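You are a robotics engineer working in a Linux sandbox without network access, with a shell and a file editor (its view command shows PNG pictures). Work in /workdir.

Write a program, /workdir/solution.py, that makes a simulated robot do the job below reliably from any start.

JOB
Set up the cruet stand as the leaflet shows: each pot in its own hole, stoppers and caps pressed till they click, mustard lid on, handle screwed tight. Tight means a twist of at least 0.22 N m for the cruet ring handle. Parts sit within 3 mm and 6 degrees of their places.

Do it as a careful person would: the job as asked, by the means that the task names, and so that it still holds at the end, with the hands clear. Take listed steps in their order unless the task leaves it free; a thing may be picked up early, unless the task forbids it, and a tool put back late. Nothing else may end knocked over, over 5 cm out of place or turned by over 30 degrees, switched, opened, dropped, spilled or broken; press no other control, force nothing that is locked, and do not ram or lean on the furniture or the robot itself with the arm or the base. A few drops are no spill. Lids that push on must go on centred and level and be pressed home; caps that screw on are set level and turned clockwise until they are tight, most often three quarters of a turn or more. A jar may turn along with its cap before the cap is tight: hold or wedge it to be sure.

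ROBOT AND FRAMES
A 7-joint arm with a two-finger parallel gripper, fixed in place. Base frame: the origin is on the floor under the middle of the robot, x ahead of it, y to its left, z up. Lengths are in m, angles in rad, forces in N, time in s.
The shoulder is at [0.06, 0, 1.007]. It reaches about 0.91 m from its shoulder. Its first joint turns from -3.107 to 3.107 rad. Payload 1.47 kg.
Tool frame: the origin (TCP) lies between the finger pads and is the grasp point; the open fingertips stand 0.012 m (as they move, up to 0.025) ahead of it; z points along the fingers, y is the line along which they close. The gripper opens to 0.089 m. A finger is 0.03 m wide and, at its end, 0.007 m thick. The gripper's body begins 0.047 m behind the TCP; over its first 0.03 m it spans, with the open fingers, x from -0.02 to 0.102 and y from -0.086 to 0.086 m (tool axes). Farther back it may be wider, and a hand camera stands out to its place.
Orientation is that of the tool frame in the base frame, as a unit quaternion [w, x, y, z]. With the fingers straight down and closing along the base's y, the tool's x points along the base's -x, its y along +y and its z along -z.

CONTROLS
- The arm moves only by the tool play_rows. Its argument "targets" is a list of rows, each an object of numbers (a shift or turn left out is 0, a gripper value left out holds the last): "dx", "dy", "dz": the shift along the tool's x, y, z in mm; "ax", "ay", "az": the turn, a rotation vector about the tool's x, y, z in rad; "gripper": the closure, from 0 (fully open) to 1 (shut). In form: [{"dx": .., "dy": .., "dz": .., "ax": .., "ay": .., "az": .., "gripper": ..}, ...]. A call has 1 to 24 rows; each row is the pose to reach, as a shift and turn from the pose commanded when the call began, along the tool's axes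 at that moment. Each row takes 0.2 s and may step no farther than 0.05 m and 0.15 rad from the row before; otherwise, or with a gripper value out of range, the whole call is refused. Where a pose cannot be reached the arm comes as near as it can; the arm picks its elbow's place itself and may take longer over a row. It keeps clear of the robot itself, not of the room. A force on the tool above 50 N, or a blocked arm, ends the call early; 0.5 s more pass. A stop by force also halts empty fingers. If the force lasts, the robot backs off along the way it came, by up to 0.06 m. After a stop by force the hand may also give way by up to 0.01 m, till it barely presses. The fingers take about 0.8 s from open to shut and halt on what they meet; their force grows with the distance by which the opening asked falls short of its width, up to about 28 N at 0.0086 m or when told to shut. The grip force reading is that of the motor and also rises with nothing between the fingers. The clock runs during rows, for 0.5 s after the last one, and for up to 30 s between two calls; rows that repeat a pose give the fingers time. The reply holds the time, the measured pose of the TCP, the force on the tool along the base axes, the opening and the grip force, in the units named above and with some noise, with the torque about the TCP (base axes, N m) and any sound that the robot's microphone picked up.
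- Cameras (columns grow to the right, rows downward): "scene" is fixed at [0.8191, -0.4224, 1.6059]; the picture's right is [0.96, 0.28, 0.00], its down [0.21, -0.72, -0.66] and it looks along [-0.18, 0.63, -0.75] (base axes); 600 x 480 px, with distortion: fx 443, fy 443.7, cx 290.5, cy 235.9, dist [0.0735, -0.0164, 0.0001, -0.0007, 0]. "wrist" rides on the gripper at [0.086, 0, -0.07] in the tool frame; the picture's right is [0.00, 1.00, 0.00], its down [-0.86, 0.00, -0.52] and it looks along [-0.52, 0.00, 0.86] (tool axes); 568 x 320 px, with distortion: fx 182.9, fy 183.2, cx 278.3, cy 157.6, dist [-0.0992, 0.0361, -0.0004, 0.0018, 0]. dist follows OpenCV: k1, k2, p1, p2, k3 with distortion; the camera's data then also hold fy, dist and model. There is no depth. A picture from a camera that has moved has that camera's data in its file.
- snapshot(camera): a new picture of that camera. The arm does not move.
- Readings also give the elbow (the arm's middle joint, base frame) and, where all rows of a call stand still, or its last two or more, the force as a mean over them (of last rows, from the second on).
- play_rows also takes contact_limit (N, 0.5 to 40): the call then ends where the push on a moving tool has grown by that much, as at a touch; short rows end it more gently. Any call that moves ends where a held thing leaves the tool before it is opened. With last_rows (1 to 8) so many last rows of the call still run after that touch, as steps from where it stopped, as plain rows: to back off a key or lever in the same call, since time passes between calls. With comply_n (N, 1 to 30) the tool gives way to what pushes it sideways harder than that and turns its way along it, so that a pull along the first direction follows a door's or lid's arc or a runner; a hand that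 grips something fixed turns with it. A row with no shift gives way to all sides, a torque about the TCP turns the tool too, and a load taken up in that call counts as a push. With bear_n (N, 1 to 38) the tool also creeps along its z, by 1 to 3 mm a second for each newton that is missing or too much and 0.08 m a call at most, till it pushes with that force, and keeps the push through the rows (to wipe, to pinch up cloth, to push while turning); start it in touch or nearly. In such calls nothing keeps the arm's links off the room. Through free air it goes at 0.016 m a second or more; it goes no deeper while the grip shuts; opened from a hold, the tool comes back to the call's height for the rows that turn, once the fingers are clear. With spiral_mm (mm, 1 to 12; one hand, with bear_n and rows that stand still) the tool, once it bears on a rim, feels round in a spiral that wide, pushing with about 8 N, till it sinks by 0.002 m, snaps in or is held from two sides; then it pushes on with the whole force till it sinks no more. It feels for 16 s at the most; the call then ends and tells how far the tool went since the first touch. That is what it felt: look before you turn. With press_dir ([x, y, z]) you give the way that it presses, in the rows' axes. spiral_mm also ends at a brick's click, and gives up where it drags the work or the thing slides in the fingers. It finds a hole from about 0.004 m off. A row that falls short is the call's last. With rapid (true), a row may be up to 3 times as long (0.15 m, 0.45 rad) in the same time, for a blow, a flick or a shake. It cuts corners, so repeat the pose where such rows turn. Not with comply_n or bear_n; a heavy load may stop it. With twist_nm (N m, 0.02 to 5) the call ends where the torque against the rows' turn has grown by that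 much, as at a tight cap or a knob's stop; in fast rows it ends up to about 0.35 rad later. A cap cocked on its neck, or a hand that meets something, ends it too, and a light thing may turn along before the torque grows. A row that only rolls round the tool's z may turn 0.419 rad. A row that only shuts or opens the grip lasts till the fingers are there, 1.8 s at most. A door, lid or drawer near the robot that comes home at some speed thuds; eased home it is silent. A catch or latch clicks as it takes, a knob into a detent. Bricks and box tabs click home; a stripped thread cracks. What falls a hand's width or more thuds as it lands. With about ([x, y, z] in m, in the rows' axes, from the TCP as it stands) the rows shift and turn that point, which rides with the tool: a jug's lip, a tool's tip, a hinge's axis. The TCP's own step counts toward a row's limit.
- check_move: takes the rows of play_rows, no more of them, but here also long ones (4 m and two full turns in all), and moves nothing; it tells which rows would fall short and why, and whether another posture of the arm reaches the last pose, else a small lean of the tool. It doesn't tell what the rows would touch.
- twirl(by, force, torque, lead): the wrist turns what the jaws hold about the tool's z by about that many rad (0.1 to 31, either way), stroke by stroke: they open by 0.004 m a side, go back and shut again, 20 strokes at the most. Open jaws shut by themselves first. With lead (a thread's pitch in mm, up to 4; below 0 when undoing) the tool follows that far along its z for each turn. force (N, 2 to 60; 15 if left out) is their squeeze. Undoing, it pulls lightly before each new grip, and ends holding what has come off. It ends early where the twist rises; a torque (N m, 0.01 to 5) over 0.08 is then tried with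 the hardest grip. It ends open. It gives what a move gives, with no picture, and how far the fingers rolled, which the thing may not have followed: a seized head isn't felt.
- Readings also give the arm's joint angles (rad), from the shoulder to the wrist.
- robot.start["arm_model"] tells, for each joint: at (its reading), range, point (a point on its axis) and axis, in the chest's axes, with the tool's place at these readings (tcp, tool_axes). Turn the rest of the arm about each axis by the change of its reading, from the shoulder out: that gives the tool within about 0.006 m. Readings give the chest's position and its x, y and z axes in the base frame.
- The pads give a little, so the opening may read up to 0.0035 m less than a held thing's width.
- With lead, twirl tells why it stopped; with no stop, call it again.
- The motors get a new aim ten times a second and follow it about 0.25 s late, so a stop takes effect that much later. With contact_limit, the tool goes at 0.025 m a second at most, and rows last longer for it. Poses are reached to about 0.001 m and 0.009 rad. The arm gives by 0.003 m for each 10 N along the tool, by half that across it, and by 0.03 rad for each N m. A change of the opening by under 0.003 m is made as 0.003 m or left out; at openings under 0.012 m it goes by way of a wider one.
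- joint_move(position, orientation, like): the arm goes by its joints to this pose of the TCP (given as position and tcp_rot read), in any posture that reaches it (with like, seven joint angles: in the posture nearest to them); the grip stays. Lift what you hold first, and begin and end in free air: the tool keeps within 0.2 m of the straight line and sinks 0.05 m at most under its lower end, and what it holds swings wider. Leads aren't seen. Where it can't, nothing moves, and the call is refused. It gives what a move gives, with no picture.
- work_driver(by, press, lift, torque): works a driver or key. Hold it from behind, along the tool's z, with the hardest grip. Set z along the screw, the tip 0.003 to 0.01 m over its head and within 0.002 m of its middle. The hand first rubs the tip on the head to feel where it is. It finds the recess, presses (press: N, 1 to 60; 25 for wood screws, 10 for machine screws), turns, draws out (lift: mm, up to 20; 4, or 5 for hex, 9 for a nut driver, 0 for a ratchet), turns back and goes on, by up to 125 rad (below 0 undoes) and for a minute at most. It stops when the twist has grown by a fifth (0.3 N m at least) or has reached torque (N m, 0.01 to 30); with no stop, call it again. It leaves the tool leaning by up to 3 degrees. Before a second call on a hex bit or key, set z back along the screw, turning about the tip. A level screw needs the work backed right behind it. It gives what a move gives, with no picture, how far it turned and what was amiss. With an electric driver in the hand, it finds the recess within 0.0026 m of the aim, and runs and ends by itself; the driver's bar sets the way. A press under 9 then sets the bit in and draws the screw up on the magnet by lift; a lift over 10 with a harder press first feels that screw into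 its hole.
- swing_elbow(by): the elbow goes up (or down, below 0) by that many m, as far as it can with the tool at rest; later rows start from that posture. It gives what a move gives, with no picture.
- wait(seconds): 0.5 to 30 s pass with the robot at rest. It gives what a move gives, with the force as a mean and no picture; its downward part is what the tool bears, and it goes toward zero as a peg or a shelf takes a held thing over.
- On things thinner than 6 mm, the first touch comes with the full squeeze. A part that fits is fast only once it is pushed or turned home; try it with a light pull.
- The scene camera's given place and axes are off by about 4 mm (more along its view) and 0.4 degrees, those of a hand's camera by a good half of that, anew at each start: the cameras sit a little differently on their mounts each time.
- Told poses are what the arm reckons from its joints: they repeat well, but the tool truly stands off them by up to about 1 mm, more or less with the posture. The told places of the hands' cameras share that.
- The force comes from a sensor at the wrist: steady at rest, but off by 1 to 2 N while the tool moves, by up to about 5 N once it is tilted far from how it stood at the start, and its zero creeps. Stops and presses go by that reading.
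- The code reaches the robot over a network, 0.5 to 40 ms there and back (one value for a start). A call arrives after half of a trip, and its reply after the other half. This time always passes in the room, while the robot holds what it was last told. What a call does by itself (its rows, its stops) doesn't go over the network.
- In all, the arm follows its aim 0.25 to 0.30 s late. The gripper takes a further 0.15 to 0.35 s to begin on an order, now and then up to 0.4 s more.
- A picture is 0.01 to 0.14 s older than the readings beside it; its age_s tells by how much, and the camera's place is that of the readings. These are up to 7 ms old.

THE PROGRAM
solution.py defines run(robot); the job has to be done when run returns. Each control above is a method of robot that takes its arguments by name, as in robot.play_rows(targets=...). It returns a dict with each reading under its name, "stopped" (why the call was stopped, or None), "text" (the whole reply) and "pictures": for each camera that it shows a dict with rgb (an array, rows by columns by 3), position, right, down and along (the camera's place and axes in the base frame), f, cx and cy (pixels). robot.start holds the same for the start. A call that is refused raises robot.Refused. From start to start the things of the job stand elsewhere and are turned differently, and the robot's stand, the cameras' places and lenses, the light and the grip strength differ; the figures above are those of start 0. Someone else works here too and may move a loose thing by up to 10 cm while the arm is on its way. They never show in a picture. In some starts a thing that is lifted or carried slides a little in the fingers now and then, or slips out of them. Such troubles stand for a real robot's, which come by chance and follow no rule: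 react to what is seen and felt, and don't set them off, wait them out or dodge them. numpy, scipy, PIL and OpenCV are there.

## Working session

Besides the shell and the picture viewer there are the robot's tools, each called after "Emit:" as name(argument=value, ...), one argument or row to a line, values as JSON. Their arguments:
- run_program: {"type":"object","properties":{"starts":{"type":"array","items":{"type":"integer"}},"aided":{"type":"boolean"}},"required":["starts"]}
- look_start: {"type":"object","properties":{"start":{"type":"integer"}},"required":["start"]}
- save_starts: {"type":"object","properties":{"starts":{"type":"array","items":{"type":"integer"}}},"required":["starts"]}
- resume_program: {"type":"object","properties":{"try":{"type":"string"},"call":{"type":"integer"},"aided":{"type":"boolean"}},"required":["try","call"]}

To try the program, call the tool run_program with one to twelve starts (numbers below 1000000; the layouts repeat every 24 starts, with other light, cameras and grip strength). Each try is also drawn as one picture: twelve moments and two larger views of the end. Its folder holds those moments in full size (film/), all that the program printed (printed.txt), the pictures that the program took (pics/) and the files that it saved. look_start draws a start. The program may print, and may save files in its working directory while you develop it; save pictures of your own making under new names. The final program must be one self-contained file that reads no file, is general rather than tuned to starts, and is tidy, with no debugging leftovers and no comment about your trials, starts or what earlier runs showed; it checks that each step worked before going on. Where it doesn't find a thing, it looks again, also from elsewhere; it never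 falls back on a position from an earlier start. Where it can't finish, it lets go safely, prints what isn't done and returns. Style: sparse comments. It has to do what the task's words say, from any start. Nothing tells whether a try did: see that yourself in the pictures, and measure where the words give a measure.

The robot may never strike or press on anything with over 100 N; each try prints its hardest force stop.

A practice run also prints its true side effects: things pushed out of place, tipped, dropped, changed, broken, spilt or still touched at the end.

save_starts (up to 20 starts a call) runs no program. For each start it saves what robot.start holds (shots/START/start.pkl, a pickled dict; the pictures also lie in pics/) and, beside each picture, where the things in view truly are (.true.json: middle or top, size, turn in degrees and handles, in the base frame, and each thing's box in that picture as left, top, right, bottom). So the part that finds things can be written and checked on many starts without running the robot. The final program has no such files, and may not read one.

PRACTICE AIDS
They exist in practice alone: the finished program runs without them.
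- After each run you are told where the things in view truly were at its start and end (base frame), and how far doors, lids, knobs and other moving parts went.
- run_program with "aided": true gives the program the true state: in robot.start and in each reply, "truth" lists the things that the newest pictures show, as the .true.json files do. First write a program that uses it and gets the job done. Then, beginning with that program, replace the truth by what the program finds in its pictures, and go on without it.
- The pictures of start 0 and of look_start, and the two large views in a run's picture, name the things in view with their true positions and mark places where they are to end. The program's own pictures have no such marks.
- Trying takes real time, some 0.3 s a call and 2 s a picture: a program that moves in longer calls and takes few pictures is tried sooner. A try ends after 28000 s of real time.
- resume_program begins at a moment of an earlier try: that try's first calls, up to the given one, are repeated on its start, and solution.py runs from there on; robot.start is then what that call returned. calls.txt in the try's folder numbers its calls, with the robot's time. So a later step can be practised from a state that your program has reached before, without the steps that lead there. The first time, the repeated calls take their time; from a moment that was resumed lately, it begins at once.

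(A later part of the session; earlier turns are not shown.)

```bash
cd /workdir/dev; cat p8_job.py
```

```text
from p7_plan import *  # DEV


# ---------------------------------------------------------------- the job

@dataclass
class Step:
    kind: str
    host: str
    seat: tuple  # in mm on the host
    entry: float  # how far above the seat the part may first touch
    press: float = 0.0  # how far above the seat it may stay till it is pressed or screwed down
    part: Thing = None
    looks: int = 2  # how many of the looks on the way down show the stand well
    tight: bool = False  # it would go no farther
    fast: bool = False  # it has clicked in, or run down its thread

    def __str__(self):
        return f'the {self.kind} on the {self.host}'

    def done(self):
        return self.part is not None and self.part.placed


def leaflet_steps():
    def pots(*kinds):
        return [Step(kind, 'gallery', (*SEATS[kind][:2], -28), 0.034) for kind in kinds]

    return [Step('sleeve', 'foot', (0, 0, 22), 0.076), Step('gallery', 'foot', (0, 0, 50), 0.048),
            *pots('mustard', 'pepper', 'salt'), Step('lid', 'mustard', (0, 0, 47), 0.007, 0.002),
            *[Step('cap', host, (0, 0, 56), 0.008, 0.006) for host in ('pepper', 'salt')], *pots('vinegar', 'oil'),
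            *[Step('stopper', host, (0, 0, 103), 0.011, 0.004) for host in ('vinegar', 'oil')],
            Step('handle', 'gallery', (0, 0, 30), 0.018, 0.008)]


MISHAPS = (Trouble, ValueError, IndexError)  # the last two come of pictures that show too little to fit
PUSH = {'lid': 15, 'cap': 30, 'stopper': 30}  # N, with the part still in the fingers
TIGHT = 0.42  # N m, well above what is asked and well below what the thread bears
FARTHEST = 0.678  # from the shoulder, where the hand can still stand upright over the ring


def fingertip_grips(kind):
    """Poses with the shut fingertips just over the part's top."""
    lean = np.arange(-30, 31, 10) * DEG
    R = rot(np.outer(np.pi - lean, [0, 1, 0]))
    touch = np.c_[-0.015 * np.sign(lean), 0 * lean, np.full(len(lean), tip_depth(0))]
    return Grips(frame(R, touch - R[:, :, 2] * (KINDS[kind].height + 0.006)), np.abs(lean), 0.0)


class Job:
    def __init__(self, robot):
        self.things, self.steps = [], leaflet_steps()
        self.arm = Arm(robot, self.things)
        self.eyes, self.planner = Eyes(self.arm), Planner(self.arm)
        self.origin = None  # where the held part was taken from

    def run(self):
        self.persist(self.eyes.survey, 3)
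        self.clear_foot()
        for _ in range(4):
            try:
                for step in self.left():
                    log('=========', step)  # DEV
                    self.persist(lambda: self.complete(step), 5)
                why = Trouble('the parts do not stay on the stand')
            except MISHAPS as trouble:
                why = trouble
            self.persist(self.inspect, 3)
            if not self.left():
                return self.withdraw()
        raise why

    def left(self):
        return [step for step in self.steps if not step.done()]

    def inspect(self):
        """Looks the whole stand over; a part that is missing has to be put on again."""
        views = self.eyes.examine_stand(3)
        for step in filter(Step.done, self.steps):
            seen = [presence(view, step.part, self.eyes.others(step.part)) for view in views]
            log('  inspect', step.kind, np.round(seen, 2).tolist())  # DEV
            if max((share for visible, share in seen if visible > 0.3), default=1) < 0.25:
                step.part.placed = step.tight = step.fast = False

    def persist(self, action, attempts):
        for left in reversed(range(attempts)):
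            try:
                return action()
            except MISHAPS as trouble:
                log('TROUBLE', trouble, log_trace(trouble))  # DEV
                self.get_clear()
                if not left:
                    raise

    def get_clear(self):
        """Lets go of whatever is not being carried, and lifts the hand."""
        with contextlib.suppress(Trouble):
            if not self.arm.held and self.arm.squeezing:
                self.arm.grip(self.arm.width + 0.012)
            if self.arm.T[2, 3] < TABLE + 0.25:
                self.arm.nudge(UP * 0.05, contact_limit=15)

    def withdraw(self):
        if self.arm.held:
            self.set_down()
        if self.things:
            self.eyes.glance(self.eyes.stand.middle, 0.42)

    def host(self, step):
        return self.eyes.named(step.host)[0]

    def seat(self, step):
        return self.host(step).T @ frame(p=np.multiply(step.seat, MM))

    def seats(self, step):
        return self.seat(step)[None] if step.kind == 'gallery' else self.seat(step) @ TURNS

    def choose(self, step):
        loose = [thing for thing in self.eyes.named(step.kind) if not thing.placed]
        if not loose:
            loose = [self.eyes.search(step.kind, self.eyes.stand.middle, self.things)]
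            self.things += loose
        return loose[0]

    def complete(self, step):
        """Works on the step till a look shows that it is done."""
        part = step.part = step.part if step.part in self.things else self.choose(step)
        for _ in range(7):
            if self.arm.held:
                self.set_down()
            self.bring_in_reach()
            views = self.eyes.examine(part, seat=self.seat(step)[:3, 3])
            if not self.eyes.notice(views, part):
                continue
            if norm(part.T[:3, 3] - self.seat(step)[:3, 3]) < 0.03 and self.eyes.follow_stand(views) > 5 * MM:
                self.eyes.examine_stand()
                continue
            off, tilt = self.misfit(step)
            log('  off seat', off / MM, 'tilt %.0f' % (tilt / DEG), step.tight, step.fast)  # DEV
            if step.fast and norm(off) < 0.015:  # what was heard and felt is surer than what is seen
                part.T, off, tilt = shifted(part.T, -off), 0 * off, 0.0
            if (step.tight or step.fast or not step.press) and norm(off * [0.7, 0.7, 1]) < 3 * MM and tilt < 6 * DEG:
                part.T, part.placed = standing(part, 1, self.seat(step)[2, 3]).T, True
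                return
            if step.press and norm(off[:2]) < 4 * MM and off[2] < step.press + 3 * MM and tilt < 15 * DEG:
                (self.screw if part.kind == 'handle' else self.press)(step)
            elif self.in_the_way(step):
                self.move_aside(self.in_the_way(step)[0])
            else:
                self.move(step, views)
        raise Trouble(f'{step} does not stay in place')

    def misfit(self, step):
        """How far the part's middle is from its place, and how much the part leans."""
        part = step.part
        off, tilt = part.middle - Thing(part.kind, self.seat(step)).middle, angle_between(part.axis, UP)
        if part.kind == 'sleeve':
            tilt = min(tilt, np.pi - tilt)
        elif part.kind == 'stopper' and tilt < 40 * DEG:  # its head hardly shows a lean, and the neck allows none
            tilt = 0.0
        return off, tilt

    def loose(self, step):
        return [thing for thing in self.things if thing.kind in PARTS and not thing.placed and thing is not step.part]

    def in_the_way(self, step):
        path = np.vstack([Thing(step.kind, shifted(self.seat(step), UP * height)).skin(600)
                          for height in np.linspace(0, step.entry + 0.02, 6)])
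        return [thing for thing in self.loose(step) if thing.distance(path).min() < 3 * MM]

    def clear_foot(self):
        """Takes away what leans on the foot, before the gallery covers it."""
        for thing in self.loose(self.steps[0]):
            if self.eyes.stand.distance(thing.skin(300)).min() < 6 * MM:
                with contextlib.suppress(*MISHAPS):
                    self.persist(lambda: self.move_aside(thing), 2)

    def move_aside(self, thing):
        if self.arm.held:
            self.set_down()
        views = self.eyes.examine(thing)
        plan = self.planner.aside(thing)
        if not plan and self.make_room(thing):
            views = self.eyes.examine(thing)
            plan = self.planner.aside(thing)
        if not plan:
            raise Trouble(f'the {thing.kind} cannot be gripped where it is')
        self.pick(thing, plan[0], views)
        self.set_down(plan[1])

    def move(self, step, views):
        part, seats = step.part, self.seats(step)
        step.looks, step.tight, step.fast = 2, False, False
        plan = self.planner.plan(part, seats, step.entry + 0.04, 2 if step.press else 1)
        if not plan:
            near = [thing for thing in self.loose(step) if thing.distance(part.middle) < 0.07]
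            return self.move_aside(min(near, key=lambda thing: thing.distance(part.middle), default=part))
        self.pick(part, plan[0], views)
        if plan[1] is seats:
            self.insert(step)
        else:
            self.set_down(plan[1])

    def hover(self, way):
        arm = self.arm
        if way.opening < arm.width:
            arm.grip(way.opening)
        T = shifted(way.T, way.away * HOVER)
        arm.travel(T, arm.chain.inverse(T[None], way.q)[0][0])
        if way.opening > arm.width + 2 * MM:
            arm.grip(way.opening)

    def grasp(self, part, way, views):
        arm, before = self.arm, part.T
        log_way('grasp', way)  # DEV
        self.hover(way)
        self.eyes.confirm(part, views)
        part.T = part.T @ inv(before) @ way.pose
        T = part.T @ inv(way.hold)
        try:
            arm.line(shifted(T, way.away * 0.6 * HOVER))
            arm.line(shifted(T, way.away * 2 * MM), 0.005, contact_limit=5)
            if norm((arm.T - T)[:3, 3]) > 5 * MM:
                raise Trouble(f'the hand met something at the {part.kind}')
            arm.reach(T, contact_limit=5)
            arm.grip(0)
            if abs(arm.width + MM - way.width) > 3.5 * MM:
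                raise Trouble(f'the fingers missed the {part.kind}')
        except Trouble:
            arm.grip(way.opening)
            arm.line(shifted(T, way.away * HOVER))
            raise

    def pick(self, part, way, views):
        arm = self.arm
        self.grasp(part, way, views)
        hold = inv(arm.T) @ part.T
        hold[:3, :3] = swing(hold[:3, 2], hold[:3, 2] * [1, 0, 1]) @ hold[:3, :3]
        hold[1, 3] = 0
        if part.kind == 'gallery':
            hold[:3, :3] = swing(way.hold[:3, 2], hold[:3, 2]) @ way.hold[:3, :3]
        arm.held, arm.hold, arm.taken, self.origin = part, hold, hold, arm.T @ hold
        log_held(self.eyes)  # DEV
        arm.nudge(UP * 0.05, step=0.012)
        self.eyes.look()

    def carry(self, way, rise):
        T = shifted(way.T, UP * rise)
        self.arm.travel(T, self.arm.chain.inverse(T[None], way.q)[0][0])

    def release(self, way):
        arm = self.arm
        arm.held = None
        arm.grip(way.opening)
        arm.nudge(way.away * HOVER, step=0.012)

    def set_down(self, poses=None):
        """Puts the held part on the table, in one of the poses if it can be."""
        arm, part = self.arm, self.arm.held
        spots = [*self.planner.rests(part), *self.planner.rests(part, (180,))]
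        options = [] if poses is None else [(poses, np.array([0, 2, 4, 6, 9]) * MM)]
        options += [(poses, [drop * MM]) for drop in (0, 3, 7, 15) for spot in spots for poses in spot]
        options.append((self.origin[None], np.array([0, 3, 7, 15]) * MM))
        way = next(filter(None, itertools.starmap(self.planner.placing, options)), None)
        if not way:
            raise Trouble(f'there is no place to put the {part.kind} down')
        log_way('set down', way)  # DEV
        self.carry(way, 0.05)
        arm.reach(shifted(way.T, UP * 0.012), 2 * MM)
        arm.line(shifted(way.T, -UP * MM), 0.002, contact_limit=3)
        self.release(way)

    def aim(self, step, way, views):
        """The tool's pose with the part in its seat, by a new look at both; none if they are not as planned."""
        views.append(self.eyes.look())
        host, before = self.host(step), self.eyes.stand.skin(20)
        if len(views) <= step.looks and self.eyes.follow_stand(views) > 5 * MM:
            self.arm.nudge(UP * 0.04)
            self.eyes.examine_stand()
            if norm(self.eyes.stand.skin(20) - before).max() < 4 * MM:
                step.looks = len(views) - 1
            return None
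        if host.kind in TURNED and len(views) == 1:  # from lower down the held part hides it
            was = host.T  # DEV
            refine(host, views, self.eyes.others(host), SNUG)
            log('  host moved', (host.T - was)[:3, 3] / MM, log_error(host))  # DEV
        seat = self.seat(step)
        T = (seat if step.kind == 'gallery' else frame(way.pose[:3, :3], seat[:3, 3])) @ inv(self.arm.hold)
        change = norm((T - way.T)[:3, 3] * [1, 1, 0.5]) + 0.05 * norm(rotvec((inv(way.T) @ T)[:3, :3]))
        return T if change < 5 * MM else None

    def insert(self, step):
        arm = self.arm
        for _ in range(5):
            way = self.planner.placing(self.seats(step), (0, 2.5 * MM), step.entry + 0.04, 2 if step.press else 1)
            if not way:
                break
            log_way('insert', way)  # DEV
            self.carry(way, step.entry + 0.04)
            views = []
            for above in (0.008, 0.003):
                T = self.aim(step, way, views)
                if T is None:
                    break
                arm.reach(shifted(T, UP * (step.entry + above)), 0.5 * MM, contact_limit=6)
            else:
                if self.lower(step, T):
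                    return self.release(way)
                arm.line(shifted(T, UP * (step.entry + 0.04)), 0.01)
        raise Trouble(f'{step} does not go in')

    def lower(self, step, T):
        """Lowers the held part into its seat, feeling for the way if it stops short."""
        arm = self.arm
        log_held(self.eyes)  # DEV
        zero, clicks = arm.force, arm.clicks
        for force, feel in ((5, 0), (10, 0), (5, 4), (5, 6)):
            if feel:
                if norm((arm.T - T)[:2, 3]) > MM:
                    arm.nudge(UP * 2 * MM)
                    arm.line(shifted(T, UP * (left + MM)), contact_limit=3)
                arm.call('play_rows', targets=[{}] * 3, bear_n=8, spiral_mm=feel, press_dir=(-UP @ arm.T[:3, :3]).tolist())
            arm.ease(zero)
            arm.nudge(UP * (T[2, 3] - arm.T[2, 3] - 2 * MM), step=0.003, contact_limit=force, comply_n=2.5)
            left = arm.T[2, 3] - T[2, 3]
            log('  lowered', force, feel, 'left', (arm.T - T)[:3, 3] / MM, arm.force - zero)  # DEV
            if left < (step.press + 1.5 * MM if step.press else 6 * MM):
                break
        else:
            return False
        if step.kind in PUSH and arm.clicks == clicks:
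            arm.push(PUSH[step.kind], zero, max(left, 0) + 3 * MM)
        step.fast = step.kind in PUSH and arm.clicks > clicks
        step.tight = step.kind == 'lid' and arm.T[2, 3] < T[2, 3] + 1.5 * MM
        arm.ease(zero)
        return True

    def press(self, step):
        """Presses the part home with the shut fingertips."""
        arm, part = self.arm, step.part
        top = standing(part, 1, part.middle[2] - KINDS[part.kind].height / 2)
        ways = cheapest(Stance(arm, part, fingertip_grips(part.kind), top.T @ TURNS, 0.02))[1]
        if not ways:
            raise Trouble(f'{step} cannot be reached to press it')
        log_way('press', ways[0])  # DEV
        arm.grip(0)
        self.carry(ways[0], 0.03)
        self.eyes.confirm(part, [])
        arm.reach(ways[0].T)
        zero, clicks = arm.force, arm.clicks
        arm.nudge(-UP * 0.012, step=0.002, contact_limit=4)
        step.tight = arm.clicks > clicks or arm.push(36, zero, step.press + 3 * MM) > 30
        step.fast = arm.clicks > clicks
        arm.ease(zero)
        arm.nudge(UP * 0.04)

    def screw(self, step):
        """Turns the ring, half a turn at a time, till it is tight."""
        arm, handle = self.arm, step.part
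        T = frame(tool_rot(heading(handle.T[:3, 0])), handle.at(0.11))
        (q,), _ = arm.chain.postures(T[None])
        windows = np.array([0, -0.6, 0.6, -1.2, 1.2])[:, None] + np.linspace(-np.pi / 2, np.pi / 2, 13)
        postures = np.c_[np.tile(q[:6], (windows.size, 1)), windows.ravel()]
        links, tools = arm.chain.balls(postures)
        gaps = clearance(np.concatenate([moved(tools, hand_balls(0.075)), links], 1), self.eyes.others(handle), 0.015)
        first, *_, last = windows[gaps.reshape(windows.shape).min(1).argmax()]
        q[6] = first + (q[6] - first) % np.pi
        T = arm.chain.forward(q[None])[0][0]
        self.grasp(handle, Way(T, inv(T) @ handle.T, 2 * RING_WIRE, 0.04, UP, q), [])
        zero, turned, gently, firm = arm.twist(), 0.0, 0, 0
        while firm < 2 and turned < 14 * np.pi:
            if arm.q[6] > last + (0.4 if gently else -0.1):
                arm.grip(0.075)
                arm.roll(-np.pi, 0.39)
                arm.grip(0)
            before = arm.q[6]
            if gently:
                arm.roll(0.04, 0.02)
                twist = arm.twist() - zero
                firm, gently = firm + (twist > TIGHT), gently - (twist < 0.12)
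                log('  twist %.2f' % twist)  # DEV
            elif arm.roll(last - before, 0.2, twist_nm=0.15)['stopped']:
                gently = 8
            turned += arm.q[6] - before
        log('  turned %.2f' % (turned / 2 / np.pi))  # DEV
        step.tight = firm >= 2
        step.fast = step.tight and turned > 5 * np.pi
        arm.grip(0.04)
        arm.nudge(UP * 0.05)

    def bring_in_reach(self):
        """Slides the stand nearer if the ring could not be turned where it stands."""
        def distance(shifts):
            return norm((self.eyes.stand.middle + shifts - self.arm.chain.shoulder)[..., :2])

        if distance(0) > FARTHEST:
            self.slide_stand(lambda shifts: distance(shifts) < FARTHEST - 0.008)

    def make_room(self, thing):
        """Slides the stand away from a thing that lies too close beside it."""
        def gap(shifts):
            return foot.distance(thing.skin(100) - shifts[:, None]).min(1)

        foot = self.eyes.named('foot')[0]
        beside = foot.distance(np.r_[thing.middle[:2], TABLE + 0.01]) > 0 and gap(np.zeros((1, 3)))[0] < 0.045
        return beside and self.slide_stand(lambda shifts: gap(shifts) > 0.05)

    def slide_stand(self, serves):
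        """Slides the stand by a short, free shift that serves the purpose; tells whether there was one."""
        arm, views = self.arm, self.eyes.examine_stand()
        stand, mounted = self.eyes.stand, [thing for thing in self.things if thing.placed]
        length, bearing = grid(np.arange(0.005, 0.13, 0.005), np.arange(24) * 15 * DEG)
        shifts, ground, skin = length[:, None] * level(bearing), self.planner.ground([]), self.eyes.named('foot')[0].skin(1500)
        shifts = shifts[serves(shifts) & (ground.inland[ground.cells(skin + shifts[:, None])].min(1) > 0)][:60]
        if not len(shifts):
            return False
        path = skin + shifts[:, None, None] * np.array([0.4, 0.7, 1])[:, None, None]
        gaps = clearance(as_balls(path), [thing for thing in self.things if not thing.placed], 0.006, 0).min(1)
        for grip in [stand] + [thing for thing in mounted if thing.kind in SEATS] if gaps.max() > MM else ():
            for way in cheapest(self.planner.stances(grip, alike(grip.kind, grip.T), 0.01)[0])[1]:
                self.grasp(grip, way, views)
                before = arm.T
                arm.nudge(shifts[gaps.argmax()], step=0.005, contact_limit=25)
                self.eyes.move_stand(shifted(stand.T, (arm.T - before)[:3, 3] * [1, 1, 0]))
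                self.release(way)
                self.eyes.examine_stand()
                return True
        return False


def run(robot):
    job = Job(robot)
    dev_start(job)  # DEV
    try:
        job.run()
        print('The cruet stand is set up.')
    except MISHAPS as trouble:
        with contextlib.suppress(*MISHAPS):
            job.withdraw()
        print(f'Stopped because {trouble}. Not done: {", ".join(map(str, job.left())) or "the last check"}.')
    finally:  # DEV
        dev_end(job)  # DEV
```

```bash
cd /workdir/dev; cat p7_plan.py p6_eyes.py
```

```text
from p6_eyes import *  # DEV


# ---------------------------------------------------------------- choosing grips

QUARTERS = (0, 90, 180, 270)
# Where a part may be gripped: half its width there, the heights from and to (mm), and the turns about its axis.
BANDS = {
    'sleeve': [(14, 0, 28, (0,))], 'mustard': [(20, 3, 54, (0,))], 'cap': [(17, 0, 13, (0,))],
    'salt': [(16.5, 2, 56, (0,))], 'pepper': [(16.5, 2, 56, (0,))],
    'oil': [(23.5, 3, 68, (0,))], 'vinegar': [(23.5, 3, 68, (0,))],
    'lid': [(7.8, 19, 25, (0,)), (20, 6, 9, (0,))], 'stopper': [(11.8, 11, 23.5, (0,))],
    'handle': [(5.8, 32, 70, (70, 90, 110, 250, 270, 290)), (4, 108, 123, (0, 180))],
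    'gallery': [(13, 6, 30, QUARTERS)], 'foot': [(6, 22, 77, QUARTERS)],
}
# The tilts at which a part can be let go on the table, besides upright.
RESTS = {'gallery': (), 'cap': (), 'handle': (97,), 'lid': (125, 90), 'stopper': (90, 105)}
TURNS = turn_z(np.arange(24) * 15 * DEG)
HOVER = 0.06
GAP = 1.5 * MM


@dataclass
class Grips:
    holds: np.ndarray  # the part's pose in the tool frame
    cost: np.ndarray
    width: float


@dataclass
class Way:
    """How the hand gets to a part, or away from it."""
    T: np.ndarray
    hold: np.ndarray
    width: float
    opening: float
    away: np.ndarray
    q: np.ndarray

    @property
    def pose(self):
        return self.T @ self.hold


def own_gap(kind, holds, balls):
    return KINDS[kind].shape(apply(inv(holds), balls[:, :3])) - balls[:, 3]


@cache
def grips_on(kind, band):
    """Grips with the part's axis between the pads, at any lean and place on them."""
    half, low, high = np.multiply(band[:3], MM)
    tip, inset = tip_depth(2 * half), min(0.008, (high - low) / 2)
    lean, turn, height, x, depth = grid(np.arange(-170, 181, 10) * DEG, np.multiply(band[3], DEG),
                                        np.linspace(low + inset, high - inset, 1 + int((high - low) / 0.018)),
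                                        np.arange(-12, 13, 6) * MM, np.array([2.5, 4.5, 7, 10, 13, 18]) * MM)
    R = rot(np.outer(np.pi - lean, [0, 1, 0])) @ rot(np.outer(turn, UP))
    holds = frame(R, np.c_[x, 0 * x, tip - depth] - R[:, :, 2] * height[:, None])
    heights = np.linspace(low, high, 30)
    line = apply(holds, np.outer(heights, UP))
    inside = np.minimum(0.015 - np.abs(line[..., 0]), 0.019 - np.abs(line[..., 2] - tip + 0.019))
    touching = inside > MM
    chord = touching.mean(1) * (high - low)
    lever = np.abs(touching @ heights / np.maximum(touching.sum(1), 1) - KINDS[kind].height / 2)
    cost = 1.5 * short_of(chord, min(high - low, 0.026)) + 4 * short_of(inside.max(1), 0.012) ** 2 + lever / 0.06
    hand = hand_balls(2 * half)
    gaps = own_gap(kind, holds, hand)
    good = (chord > min(0.45 * (high - low), 0.01)) & (gaps > np.where(hand[:, 3] > 0, GAP, -0.4 * MM)).all(1)
    return Grips(holds[good], cost[good], 2 * half)


def alike(kind, T):
    """The poses in which the part looks the same."""
    poses = T @ TURNS if kind in TURNED else T[None]
    return np.concatenate([poses, about_middle(kind, poses, FLIP)]) if kind == 'sleeve' else poses


class Stance:
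    """The ways to have the hand on a part in one of some poses; each is checked only when it comes into question."""

    def __init__(self, arm, part, grips, poses, rise=0.05, care=1.0, gap=GAP):
        self.chain, self.kind, self.grips, self.poses, self.rise, self.gap = arm.chain, part.kind, grips, poses, rise, gap
        others = [thing for thing in arm.things if thing is not part]
        self.fixed = [thing for thing in others if thing.label in ('board', 'foot', 'gallery')]
        self.loose = [thing for thing in others if thing not in self.fixed]
        T = poses[None, :, :3].astype(np.float32) @ inv(grips.holds)[:, None].astype(np.float32)
        tilt, stretch = angle_between(T[..., 2], -UP), norm(T[..., 3] - 0.272 * T[..., 2] - self.chain.shoulder)
        hand = hand_balls(grips.width + 0.009)
        hand = hand[(hand[:, 3] > 0.015) | (hand[:, 2] == hand[:, 2].max())].astype(np.float32)
        possible = (tilt < 100 * DEG) & (stretch < 0.725)
        up = T[possible][:, 2]
        possible[possible] = up[:, 3] + (up[:, :3] @ hand[:, :3].T - hand[:, 3]).min(1) > TABLE + gap
        cost = care * (tilt / (50 * DEG)) ** 2 + 0.5 * np.maximum(-T[..., 2, 0], 0) + 8 * np.maximum(stretch - 0.66, 0)
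        self.cost = np.where(possible, cost + 0.6, np.inf)
        self.unchecked, self.ways = possible, {}

    def tightness(self, T, balls, shifts):
        """A cost for how closely the balls pass things when the tool is shifted so."""
        balls = moved(T, balls)[:, None] + as_balls(shifts)[..., None, :]
        fixed = clearance(balls, self.fixed, 0.006).min(1)
        loose = clearance(balls, self.loose, 0.012, 0).min(1)
        return np.where(np.minimum(fixed, loose) > self.gap, short_of(fixed, 0.005) + 3 * short_of(loose, 0.012) ** 2, np.inf)

    def check(self, rows, cols):
        expected, width = self.cost[rows, cols] - 0.6, self.grips.width
        self.unchecked[rows, cols], self.cost[rows, cols] = False, np.inf
        holds = self.grips.holds[rows]
        T = self.poses[cols] @ inv(holds)
        ok = np.isfinite(self.tightness(T, hand_balls(width + 0.009), np.zeros((1, 3))))
        if not ok.any():
            return
        q, reached = self.chain.postures(T[ok])
        reached &= self.chain.inverse(shifted(T[ok], UP * self.rise), q, 6)[1]
        reached &= clearance(self.chain.balls(q)[0], self.fixed + self.loose) > 0.01
        ok[ok] = reached
        if not ok.any():
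            return
        rows, cols, expected, holds, T, q = rows[ok], cols[ok], expected[ok], holds[ok], T[ok], q[reached]
        carrying = self.tightness(T, hand_balls(width), np.outer(np.linspace(0, self.rise, 6), UP))
        closing, need = T[:, :3, 1], np.minimum(own_gap(self.kind, holds, hand_balls(width)).min(1) + 3 * MM, GAP)
        for away in (unit(UP - closing * closing[:, 2:]), -T[:, :3, 2]):
            shifts = away[:, None] * np.array([0, 0.15, 0.35, 0.65, 1])[:, None] * HOVER
            reached = self.chain.inverse(shifted(T, away * HOVER), q, 6)[1]
            for opening in (min(width + 0.02, OPEN), width + 0.009):
                hand = hand_balls(opening)
                gap = own_gap(self.kind, inv(shifted(T[:, None], shifts)) @ self.poses[cols, None], hand).min((1, 2))
                cost = expected + np.maximum(carrying, self.tightness(T, hand, shifts)) + short_of(gap, 0.008)
                for i in np.flatnonzero(reached & (gap > need) & (cost < self.cost[rows, cols] - 1e-3)):
                    self.cost[rows[i], cols[i]] = cost[i]
                    self.ways[rows[i], cols[i]] = Way(T[i], holds[i], width, opening, away[i], q[i])


def cheapest(*stances, most=np.inf):
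    """The cost of the best grip that serves all the stances, and its way for each; no ways if there is none."""
    while True:
        total = stances[0].grips.cost + sum(stance.cost.min(1) for stance in stances)
        row = total.argmin()
        if not total[row] < most:
            return np.inf, []
        unsure = [stance for stance in stances if stance.unchecked[row, stance.cost[row].argmin()]]
        if not unsure:
            return total[row], [stance.ways[row, stance.cost[row].argmin()] for stance in stances]
        stance = unsure[0]
        rows, cols = np.nonzero(stance.unchecked & (total < most)[:, None])
        first = np.argsort(total[rows] + stance.cost[rows, cols] - stance.cost.min(1)[rows])[:80]
        stance.check(rows[first], cols[first])


class Ground:
    """A map of the heights on the table, which is known to reach as far as the points on it."""
    CELL, SIZE = 0.01, 300

    def __init__(self, things, points):
        self.height, within = np.full((self.SIZE,) * 2, TABLE), np.zeros((self.SIZE,) * 2, np.uint8)
        skins = np.vstack([apply(thing.T, KINDS[thing.kind].skin) for thing in things])
        np.maximum.at(self.height, self.cells(skins), skins[:, 2])
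        cv2.fillConvexPoly(within, cv2.convexHull(np.transpose(self.cells(np.vstack([skins, points]))[::-1])), 1)
        flat = ndimage.maximum_filter(self.height, 3) - ndimage.minimum_filter(self.height, 3) < 0.003
        self.inland, self.room, self.even = (ndimage.distance_transform_edt(mask) * self.CELL
                                             for mask in (within, self.height < TABLE + 0.011, flat))

    def cells(self, points):
        return tuple(np.moveaxis((points[..., :2] / self.CELL + self.SIZE / 2).astype(np.int32), -1, 0))

    def spots(self, part, shoulder):
        """Places for the part, the best first."""
        bound, half = KINDS[part.kind].bound, KINDS[part.kind].corners[:, :2].max(0).min()
        points = np.dstack([*(np.indices(self.height.shape) + 0.5 - self.SIZE / 2) * self.CELL, self.height])
        score = np.minimum(self.room - bound, 0.08) + np.minimum(self.inland, 0.07) + 2 * np.minimum(self.even - bound, 0)
        score -= 0.25 * np.abs(norm((points - shoulder)[..., :2]) - 0.52) + 0.05 * norm(points - part.middle)
        score[(self.even < half) | (self.room < half + 0.02) | (self.inland < 0.03)] = -np.inf
        for _ in range(6):
            if np.isfinite(score.max()):
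                spot = points[np.unravel_index(score.argmax(), score.shape)]
                score[norm(points - spot) < 0.05] = -np.inf
                yield spot

    def bears(self, kind, poses):
        under = self.cells(apply(poses, Thing(kind, np.eye(4)).skin(200)))
        return ((self.even[under] > 0) & (self.room[under] > 0.015) & (self.inland[under] > 0)).all(1)


def rests(kind, spot, shoulder, tilts=None):
    """For each way that the part can rest on the spot, the poses that amount to it."""
    inward = heading(shoulder - spot)
    for tilt in (0, *RESTS.get(kind, (90,))) if tilts is None else tilts:
        for turn in (0,) if tilt in (0, 180) else (0, 60, -60, 120, -120, 180):
            R = rot(UP * (inward + (turn + 90) * DEG)) @ rot([tilt * DEG, 0, 0])
            origin = -R[:, 2] * KINDS[kind].height / 2 * [1, 1, 0] - UP * (KINDS[kind].skin @ R[2]).min()
            T = frame(R, spot + origin)
            if tilt in (0, 180):
                yield T @ TURNS
            else:
                yield T @ turn_z(np.array([0, np.pi])) if kind == 'handle' else alike(kind, T)


def props(boards, ground, shoulder):
    """Poses of a cap on its side with its top on a board's edge; on a flat place it would roll onto its top."""
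    along, side = grid(np.arange(-0.1, 0.11, 0.04), np.arange(4))
    places = np.c_[np.array(BOARD_HALF)[side % 2] * MM + 0.016, along, np.full(len(side), 0.0215)]
    poses = np.concatenate([board.T @ turn_z(side * 90 * DEG) @ frame(rot([0, -90 * DEG, 0]), places) for board in boards])
    cells = ground.cells(poses[:, :3, 3])
    score = np.minimum(ground.room[cells], 0.09) + np.minimum(ground.inland[cells], 0.05)
    score -= 0.25 * np.abs(norm((poses[:, :3, 3] - shoulder)[:, :2]) - 0.52)
    free = np.flatnonzero((ground.room[cells] > 0.04) & (ground.inland[cells] > 0.015))
    return [T @ TURNS for T in poses[free[np.argsort(-score[free])]]]


class Planner:
    """Finds how to take a part to its seat: at once, or by way of a spot where it is taken anew."""

    def __init__(self, arm):
        self.arm, self.visited = arm, np.zeros((0, 3))

    def stances(self, part, poses, *demands):
        return [Stance(self.arm, part, grips_on(part.kind, band), poses, *demands) for band in BANDS[part.kind]]

    @staticmethod
    def leg(picks, places, most):
        options = [(cheapest(*pair, most=most - 2 * i), 2 * i) for i, pair in enumerate(zip(picks, places))]
        return min(((cost + extra, ways) for (cost, ways), extra in options), key=lambda option: option[0])

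    def ground(self, without):
        return Ground([thing for thing in self.arm.things if thing not in without], self.visited)

    def rests(self, part, tilts=None):
        ground, shoulder = self.ground([part]), self.arm.chain.shoulder
        boards = [thing for thing in self.arm.things if thing.kind in BOARDS]
        if part.kind == 'cap' and part.axis[2] < -0.5 and boards and not tilts:
            yield props(boards, ground, shoulder)
        for spot in ground.spots(part, shoulder):
            options = (poses[ground.bears(part.kind, poses)] for poses in rests(part.kind, spot, shoulder, tilts))
            yield [poses for poses in options if len(poses)]

    def plan(self, part, seats, rise, care):
        """The way to pick the part and the poses to take it to, if there is any."""
        self.visited = np.vstack([self.visited, part.skin(50)])
        picks, places = self.stances(part, alike(part.kind, part.T)), self.stances(part, seats, rise, care, 2 * GAP)
        cost, ways = self.leg(picks, places, 14)
        best = (cost, ways[0], seats) if ways else (20, None, None)
        aside = None
        for options in self.rests(part) if cost > 6 else ():
            for drop, poses in itertools.product((0, 5 * MM), options):
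                first, ways = self.leg(picks, self.stances(part, shifted(poses, UP * drop)), best[0] - 3 - drop / 0.002)
                if ways:
                    aside = aside or (ways[0], poses)
                    again = self.stances(part, alike(part.kind, shifted(ways[1].pose, -UP * drop)))
                    first += 1 + drop / 0.002
                    total = first + self.leg(again, places, best[0] - first)[0]
                    best = (total, ways[0], poses) if total < best[0] else best
            if best[1]:
                break
        log('  plan %s direct %.1f best %.1f' % (part.kind, cost, best[0]), 'staged' if best[2] is not seats else '')  # DEV
        return best[1:] if best[1] else aside or self.aside(part)

    def aside(self, part):
        """The same to get the part to any free spot; none if it cannot be gripped."""
        picks = self.stances(part, alike(part.kind, part.T))
        for options in itertools.chain(self.rests(part), self.rests(part, (180,))):
            for poses in options:
                ways = self.leg(picks, self.stances(part, poses), 14)[1]
                if ways:
                    return ways[0], poses
        return None

    def placing(self, poses, drops, rise=0.05, care=1.0):
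        """The way to put the held part in one of the poses, or to let it go just over them, if there is one."""
        grips = Grips(self.arm.hold[None], np.zeros(1), self.arm.width + MM)
        for drop in drops:
            ways = cheapest(Stance(self.arm, self.arm.held, grips, shifted(poses, UP * drop), rise, care, GAP / 2))[1]
            if ways:
                return ways[0]
        return None
from p5_fit import *  # DEV


# ---------------------------------------------------------------- keeping track of the things

PARTS = ('sleeve', 'mustard', 'pepper', 'salt', 'lid', 'cap', 'cap', 'vinegar', 'oil', 'stopper', 'stopper', 'handle')
# Stations of a sweep over the table: bearing from the shoulder, reach, the camera's heading against the bearing, tilt.
SWEEP = ((85, 0.53, -90, -10), (55, 0.53, -90, -10), (25, 0.53, -90, -10), (-20, 0.53, 90, -10), (10, 0.53, 90, -10),
         (40, 0.53, 90, -10), (40, 0.5, -20, 15), (0, 0.5, 20, 15))
FIELD = (np.array([0.42, 0.25]), 0.7)  # middle and half width of the square in which things are looked for


class Eyes:
    """Keeps the things' poses up to date from the wrist camera."""

    def __init__(self, arm):
        self.arm, self.things, self.segment, self.mount = arm, arm.things, Segmenter(), np.eye(4)
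        self.camera = inv(arm.T) @ camera_pose(arm.robot.start['pictures']['wrist'])

    def others(self, thing):
        return [other for other in self.things if other is not thing and other is not self.arm.held]

    def named(self, kind):
        return [thing for thing in self.things if thing.kind == kind]

    @property
    def stand(self):
        """The part of the stand that is best seen."""
        return next(thing for kind in ('gallery', 'foot') for thing in self.named(kind) if thing.placed)

    def look(self):
        picture, held = self.arm.robot.snapshot(camera='wrist')['pictures']['wrist'], self.arm.held
        tool = camera_pose(picture) @ inv(self.camera)
        view = View(picture, self.segment(picture['rgb'][:ROWS]), tool, self.arm.width, self.mount)
        if held:
            self.check_hold(view)
            view.carried = [Thing(held.kind, tool @ self.arm.hold)]
        log_view(self, picture, view)  # DEV
        return view

    def glance(self, point, distance, earlier=(), about=None):
        """Looks at the point from a free place, and from another side than the earlier views did."""
        yaw, tilt, right, down, far = grid(np.arange(16) * 22.5 * DEG, np.array([-20, 0, 20, 40]) * DEG,
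                                           [-0.45, 0, 0.45], [-0.6, -0.45] if self.arm.held else [-0.3, -0.05],
                                           [1, 1.25, 1.6])
        R, ray = tool_rot(yaw, tilt), unit(np.c_[right, down, np.ones_like(far)])
        T = frame(R, point - (R @ apply(self.camera, ray * distance * far[:, None])[..., None])[..., 0])
        back = unit((T @ self.camera)[:, :3, 3] - point)
        cost = 2.5 * (far - 1) + 0.6 * np.abs(right) + 0.4 * np.abs(tilt) + np.abs(angle_between(back, UP) - 0.6)
        cost += 2 * hidden(point, back, distance * far, self.others(about))
        for view in earlier:
            cost += 4 * short_of(angle_between(back, view.T[:3, 3] - point), 50 * DEG) ** 2
            cost += 0.3 * R[:, :, 0] @ view.tool[:3, 0]
        q, reached = self.arm.chain.postures(T)
        cost += 0.35 * np.abs(q - self.arm.q)[:, :6].max(1) + 0.08 * np.abs(q - self.arm.q)[:, 6]
        cost[~reached | (self.arm.gaps(q, self.arm.body())[0] < 0.025)] = np.inf
        for i in np.argsort(cost)[:8]:
            if np.isfinite(cost[i]) and self.arm.route(q[i]):
                self.arm.travel(T[i], q[i])
                return self.look()
        raise Trouble('there is no place to look from')

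    def glances(self, point, distance, count, about=None):
        views = []
        for _ in range(count):
            views.append(self.glance(point, distance, views, about))
        return views

    def open_wide(self):
        """Gets the empty fingers out of the camera's sight."""
        arm = self.arm
        if not arm.held and arm.width < OPEN - 0.005 and arm.gaps(arm.q[None], hand_balls(OPEN))[0] > 0.01:
            arm.grip(OPEN)

    def sweep(self, turn=0.0):
        views = []
        self.open_wide()
        for bearing, reach, facing, tilt in SWEEP:
            bearing = (bearing + turn) * DEG
            place = self.arm.chain.shoulder * [1, 1, 0] + reach * level(bearing) + UP * (TABLE + 0.38)
            self.arm.travel(frame(tool_rot(bearing + facing * DEG, tilt * DEG), place))
            views.append(self.look())
        return views

    def survey(self):
        """Finds everything, and how the camera really sits on the hand."""
        self.arm.floor = TABLE + KINDS['leaflet'].height
        self.arm.nudge(UP * max(0.0, TABLE + 0.35 - self.arm.T[2, 3]))
        views = []
        for turn in (0, 12, -12):
            views += self.sweep(turn)
            found = self.take_stock(views)
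            if {'foot', 'leaflet', 'gallery'} <= {thing.kind for thing in found}:
                break
        else:
            raise Trouble('the foot, the gallery and the leaflet are not all to be found')
        self.things[:], self.arm.floor = found, TABLE
        log_things(self, 'survey')  # DEV
        foot = self.named('foot')[0]
        foot.placed = True
        views += self.examine(foot, 4)
        shown = {thing: [view for view in views if presence(view, thing, self.others(thing))[1] > 0.5]
                 for thing in self.things if thing.label in ('foot', 'gallery', 'board')}
        for scales in ((6, 4, 3, 2), (2, 1.5, 1.2, 1.2)):
            fit([Edges(thing, shown[thing], self.others(thing), leeway_of(thing.kind)) for thing in shown if shown[thing]],
                scales, self.mount)
        log('mount', self.mount[:3, 3] / MM, rotvec(self.mount[:3, :3]) / MM)  # DEV
        for thing in self.things:
            if thing.kind == 'leaflet':
                slide_to_cover(thing, views, self.others(thing))
            elif thing not in shown:
                refine(thing, views, self.others(thing), most=60)
        log_things(self, 'calibrated')  # DEV

    def take_stock(self, views):
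        def add(kind, votes):
            found.extend(thing for thing, agreement in self.find(kind, votes, found)[:1] if agreement > 0.25)

        found, low = [], Votes(views, *FIELD, 0.12)
        add('foot', low)
        add('leaflet', Votes(views, *FIELD, 0.27))
        add('gallery', low)
        boards = [[identify(kind, T, views, found)[:2] for kind in BOARDS] for T in low.spots('rack', 2)]
        if len(boards) == 2:
            pairs = (boards[0][0], boards[1][1]), (boards[0][1], boards[1][0])
            found.extend(board for board, _ in max(pairs, key=lambda pair: pair[0][1] + pair[1][1]))
        for kind in PARTS:
            add(kind, low)
        return found

    @staticmethod
    def find(kind, votes, others, lift=None):
        """What may be of that kind in the votes' views, besides the others, and how well it fits; the best first."""
        spots = votes.spots(kind, 2 + 2 * (kind in PARTS), 0.016 * (kind == 'gallery') if lift is None else lift)
        twins = [other.middle for other in others if other.kind == kind]
        found = [identify(kind, T, votes.views, others)[:2] for T in spots]
        log('  find', kind, [(np.round(t.middle, 3), round(float(a), 2)) for t, a in found])  # DEV
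        return [(thing, agreement) for thing, agreement in sorted(found, key=lambda pair: -pair[1])
                if all(norm(thing.middle - twin) > 1.7 * KINDS[kind].radius for twin in twins)]

    def around(self, point, distance):
        top = np.r_[point[:2], floor_under(point + UP * 0.07, self.things) + 0.015]
        return Votes(self.glances(top, distance, 3), point, distance, 0.17)

    def search(self, kind, point, others, lift=None):
        """Looks for a thing round the point, then all over the table; what is doubtful gets a closer look."""
        self.open_wide()
        for turn in (None, 6, -15):
            votes = self.around(point, 0.27) if turn is None else Votes(self.sweep(turn), *FIELD, 0.17)
            for thing, agreement in self.find(kind, votes, others, lift)[:2]:
                if 0.03 < agreement < 0.5:
                    closer = self.find(kind, self.around(thing.middle, 0.125 + KINDS[kind].bound), others, lift)
                    thing, agreement = closer[0] if closer else (thing, 0)
                if agreement > 0.35:
                    return thing
        raise Trouble(f'the {kind} is nowhere to be seen')

    def seek(self, thing):
        """Finds a thing again that is not where it was."""
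        log('SEEK', thing.kind)  # DEV
        if thing is not self.stand:
            thing.T, thing.lost = self.search(thing.kind, thing.middle, self.others(thing)).T, False
            return
        loose = [other for other in self.others(thing) if not other.placed]
        T = self.search(thing.kind, thing.middle, loose, thing.T[2, 3] - TABLE).T
        turns = T @ turn_z(np.array([0, np.pi]))
        T = turns[(turns[:, :3, 0] @ thing.T[:3, 0]).argmax()] if thing.kind == 'gallery' else T
        self.move_stand(frame(rot(UP * heading(T[:3, 0])), [*T[:2, 3], thing.T[2, 3]]))

    def move_stand(self, T):
        change = T @ inv(self.stand.T)
        for thing in self.things:
            if thing.placed:
                thing.T = change @ thing.T

    def follow_stand(self, views):
        """Fits the stand anew; gives how far it has moved, which is infinite if it is not there."""
        stand, others = self.stand, self.others(self.stand)
        still = refine(Thing(stand.kind, stand.T), views, others, STILL)
        free = refine(Thing(stand.kind, stand.T), views, others, FLAT, (8, 5, 3, 2, 1.5, 1.2, 1.2))
        agreement = Patch(free, views[-1:], others).agreement
        now = free if agreement(free) > agreement(still) + 0.04 else still
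        shift = norm(now.skin(20) - stand.skin(20)).max()
        log('  stand %s %.2f %.2f shift %.1f' % (stand.kind, agreement(still), agreement(free), shift / MM), log_error(now))  # DEV
        if agreement(now) < 0.6:
            return np.inf
        self.move_stand(now.T)
        return shift

    def examine_stand(self, count=2):
        for _ in range(5):
            views = self.glances(self.stand.middle, 0.24, count, self.stand)
            shift = self.follow_stand(views)
            if shift < 5 * MM:
                return views
            if shift == np.inf:
                self.seek(self.stand)
        raise Trouble('the stand cannot be made out')

    def examine(self, thing, count=2, seat=None):
        """Fixes a thing's pose from close by, and gives the views; looks for it if it is not there."""
        views, tried, missed, bound = [], [], 0, KINDS[thing.kind].bound
        for lost in [other for other in self.things if other.lost]:
            self.recover(lost, lost is thing)
        for _ in range(count + 9):
            view = self.glance(thing.middle, 0.125 + bound, tried[-4:], thing)
            tried.append(view)
            if presence(view, thing, self.others(thing))[1] < (0.6 if bound > 0.1 else 0.2):
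                missed += 1
                if missed % 2 == 0:
                    self.seek(thing)
                    views = []
                continue
            views.append(view)
            if len(views) < 2:
                continue
            found, agreement, lead = identify(thing.kind, thing.T, views, self.others(thing), seat)
            shared, either = Patch(found, views, self.others(thing)).overlaps(found).T
            each, thing.T = shared / (either + 3), found.T
            log('  examine %s %.2f lead %.2f' % (thing.kind, agreement, lead), each.round(2), log_error(thing))  # DEV
            if each.min() < 0.6 * each.max() or agreement < 0.45:
                del views[each.argmin()]
            elif len(views) >= count and (lead > 0.04 or len(views) >= 4):
                return views
        raise Trouble(f'the {thing.kind} cannot be made out')

    def notice(self, views, subject):
        """Updates the neighbours from the views; tells whether all of them are still there."""
        gone = []
        for thing in self.others(subject):
            if thing.label in ('board', 'leaflet') or thing.placed and thing is not self.stand:
                continue
            near = [view for view in views if norm(thing.middle - view.T[:3, 3]) < 0.38]
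            seen = [(view, *presence(view, thing, self.others(thing))) for view in near]
            seen = [(view, share) for view, visible, share in seen if visible > (0.25 if thing.placed else 0.7)]
            if seen and max(share for _, share in seen) < (0.5 if thing.placed else 0.12):
                gone.append(thing)
            elif len(seen) > 1 and thing.kind in PARTS and norm(thing.middle - subject.middle) < 0.16:
                found, agreement, _ = identify(thing.kind, thing.T, [view for view, _ in seen], self.others(thing))
                if agreement > 0.5:
                    thing.T = found.T
        for thing in gone:
            self.recover(thing, thing.placed)
        return not gone

    def recover(self, thing, needed):
        try:
            self.seek(thing)
        except Trouble:
            if needed:
                raise
            self.things.remove(thing)  # it is looked for again when its turn comes

    def confirm(self, thing, views):
        """Looks once more before the fingers go round the thing."""
        view, others = self.look(), self.others(thing)
        if presence(view, thing, others)[0] < 0.4:
            return
        now = refine(Thing(thing.kind, thing.T), [view], others, LEVEL * [1, 1, 1, 1, 1, 0.01], (8, 5, 3, 2, 1.5))
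        before, after = map(Patch(now, [view], others).agreement, (thing, now))
        log('  confirm %.2f %.2f shift %.1f' % (before, after, norm(now.middle - thing.middle) / MM))  # DEV
        if max(before, after) < 0.35 or norm(now.middle - thing.middle) > 6 * MM and after > before + 0.15:
            raise Trouble(f'the {thing.kind} is not where it was')
        refine(thing, views + [view], others, LEVEL if abs(thing.axis[2]) > 0.9999 else FREE)
        log('  confirmed', log_error(thing))  # DEV

    def check_hold(self, view):
        """Corrects the pose of the held part in the fingers, where it may have slid down."""
        arm, (_, closing, ahead) = self.arm, view.tool[:3, :3].T
        down = unit(closing * closing[2] - UP + 1e-3 * ahead)
        axes, taken = np.c_[np.cross(closing, down), closing, down], Thing(arm.held.kind, view.tool @ arm.taken)
        firm = refine(Thing(taken.kind, taken.T), [view], [], np.array([3e-4, 1e-4, 3e-4, 0.002, 0.01, 0.002]), axes=axes)
        slid = refine(Thing(taken.kind, taken.T), [view], [], np.array([1e-4, 1e-4, 0.004, 0.002, 0.004, 0.002]),
                      (10, 6, 4, 3, 2, 1.5), axes=axes)
        agreement = Patch(firm, [view], [], 45).agreement
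        log_hold(self, view, firm, slid, (agreement(firm), agreement(slid)))  # DEV
        if 3 * MM < norm(slid.middle - taken.middle) < 0.012 and agreement(slid) > max(agreement(taken) + 0.03, 0.65):
            arm.hold = arm.taken = inv(view.tool) @ slid.T
        elif norm(firm.middle - taken.middle) < 2 * MM and agreement(firm) > 0.65:
            arm.hold = inv(view.tool) @ firm.T
        arm.held.T = arm.T @ arm.hold
```

```bash
cd /workdir/dev; cat brief.sh; cat e8.py; W=1500 ./brief.sh 031_start376 031_start377
```

```text
#!/bin/bash
# one line per step: brief.sh RUN...
for r in "$@"; do echo "### $r"; grep 'DROP\|TROUBLE\|SEEK\|REFUSED\|====\|plan \|lowered [0-9]* True\|lowered 10\|turned\|press lean\|truth moved\|heard: [^s]' /workdir/runs/$r/log.txt | sed 's/.*heard/heard/; s/lowered \([0-9]*\) \(.\).* left/L\1\2/; s/plan [a-z]* direct/p/; s/press lean.*/press/; s/\] \[.*/]/' | grep -v '^ *p \([0-3]\).* best \1' | cut -c1-70 | awk '/=====/{printf " %s:",$3;next}{gsub(/  +/," ");printf " |%s",$0}' | cut -c1-${W:-900}; echo; done
# practice only: the job with parts let go on the way, to practise finding them again
from p8_job import *
import devlog,e7
rng=np.random.default_rng()
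class Clumsy(Arm):
    drop=None
    def let_go(self):
        part,self.held,self.drop=self.held,None,None
        log('DROP',part.kind,part.middle); self.grip(min(self.width+0.012,OPEN)); self.call('wait',seconds=.5); self.grip(0); self.held=part; self.lose()
    def swing_to(self,q):
        if self.held and self.drop=='way' and np.abs(q-self.q)[:6].max()>.1 and rng.random()<.6:
            super().swing_to(self.q+(q-self.q)*rng.uniform(.35,1)); self.let_go()
        super().swing_to(q)
class Stress(Job):
    def __init__(self,robot,count):
        super().__init__(robot); self.flip=6+rng.integers(2); self.arm.__class__=Clumsy; self.when=set(rng.choice(13,count,replace=False).tolist())
    def complete(self,step):
        if self.steps.index(step)==self.flip:
            self.flip=None; step.part=self.choose(step); log('DROP on purpose on its side'); when,self.when=self.when,set()
            try: e7.upset(self,step.part,90,rng)
            finally: self.when=when
        super().complete(step)
    def pick(self,part,way,views):
        super().pick(part,way,views); k=self.steps.index(self.left()[0])
        if k in self.when:
            self.when.remove(k)
            if rng.random()<.1: self.arm.let_go()
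            self.arm.drop='way'
def run(robot,count=3):
    job=Stress(robot,count); dev_start(job); devlog.LIMITS[:]=[26,2400]
    try:
        job.run(); print('done')
    except (devlog.Abort,*MISHAPS) as why: print('stopped',why,[str(s) for s in job.left()])
    finally: dev_end(job)
### 031_start376
 sleeve: | L100 [-0.132 0.67 53.313] gallery: mustard: pepper: |DROP pepper [0.538 0.45 0.847] |TROUBLE the pepper slipped out  |SEEK pepper | p 5.1 best 5.1  salt: lid: cap: |DROP cap [0.358 0.407 0.857] |TROUBLE the cap slipped out  |SEEK cap | p inf best 13.2 staged cap: |DROP on purpose on its side | p 8.2 best 8.0 staged | REFUSED joint_move it found no way there; nothing moved | REFUSED joint_move it found no way there; nothing moved vinegar: oil: stopper: stopper: | p inf best 15.5 staged | REFUSED joint_move it found no way there; nothing moved | REFUSED joint_move it found no way there; nothing moved | p 9.6 best 7.9 staged handle: | p 9.1 best 9.1  |DROP handle [0.476 0.087 0.804] |heard: thud |TROUBLE the handle slipped out  |SEEK handle |TROUBLE the handle is nowhere to be seen  |SEEK handle |TROUBLE the handle is nowhere to be seen  |SEEK handle |TROUBLE the handle is nowhere to be seen  |SEEK handle |TROUBLE the handle is nowhere to be seen  handle: |SEEK handle |TROUBLE the handle is nowhere to be seen  |SEEK handle |TROUBLE the handle is nowhere to be seen  |SEEK handle |TROUBLE the handle is nowhere to be seen  |SEEK handle |TROUBLE the handle is nowhere to be seen  |SEEK handle |TROUBLE the handle is nowhere to be seen  handle: |SEEK handle |TROUBLE the handle is nowhere to be seen  |SEEK handle |TROUBLE the handle is nowhere to be seen 

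### 031_start377
 sleeve: gallery: |DROP gallery [0.713 0.246 0.821] |TROUBLE the gallery slipped out  |SEEK gallery | L100 [ 0.478 0.311 27.555] mustard: | L100 [ 0.196 1.212 -0.076] pepper: salt: |DROP salt [0.51 0.365 0.88 ] |TROUBLE the salt slipped out  |SEEK salt | p inf best 5.9 staged |TROUBLE the salt is not where it was  | p inf best 5.3 staged lid: | L100 [0.158 0.187 0.98 ] cap: | L100 [1.258 1.806 1.18 ] cap: |DROP on purpose on its side | REFUSED joint_move it found no way there; nothing moved |SEEK cap | p inf best 13.4 staged |DROP cap [0.21 0.437 0.818] |heard: thud |TROUBLE the cap slipped out  |SEEK cap |TROUBLE the cap is nowhere to be seen  |SEEK cap |TROUBLE the cap is nowhere to be seen  |SEEK cap |SEEK cap |SEEK cap |SEEK cap |SEEK cap |SEEK cap |TROUBLE the cap cannot be made out  |SEEK cap |SEEK cap |TROUBLE the cap is nowhere to be seen  cap: |SEEK cap |TROUBLE the cap is nowhere to be seen  |SEEK cap |TROUBLE the cap is nowhere to be seen  |SEEK cap |SEEK cap
```

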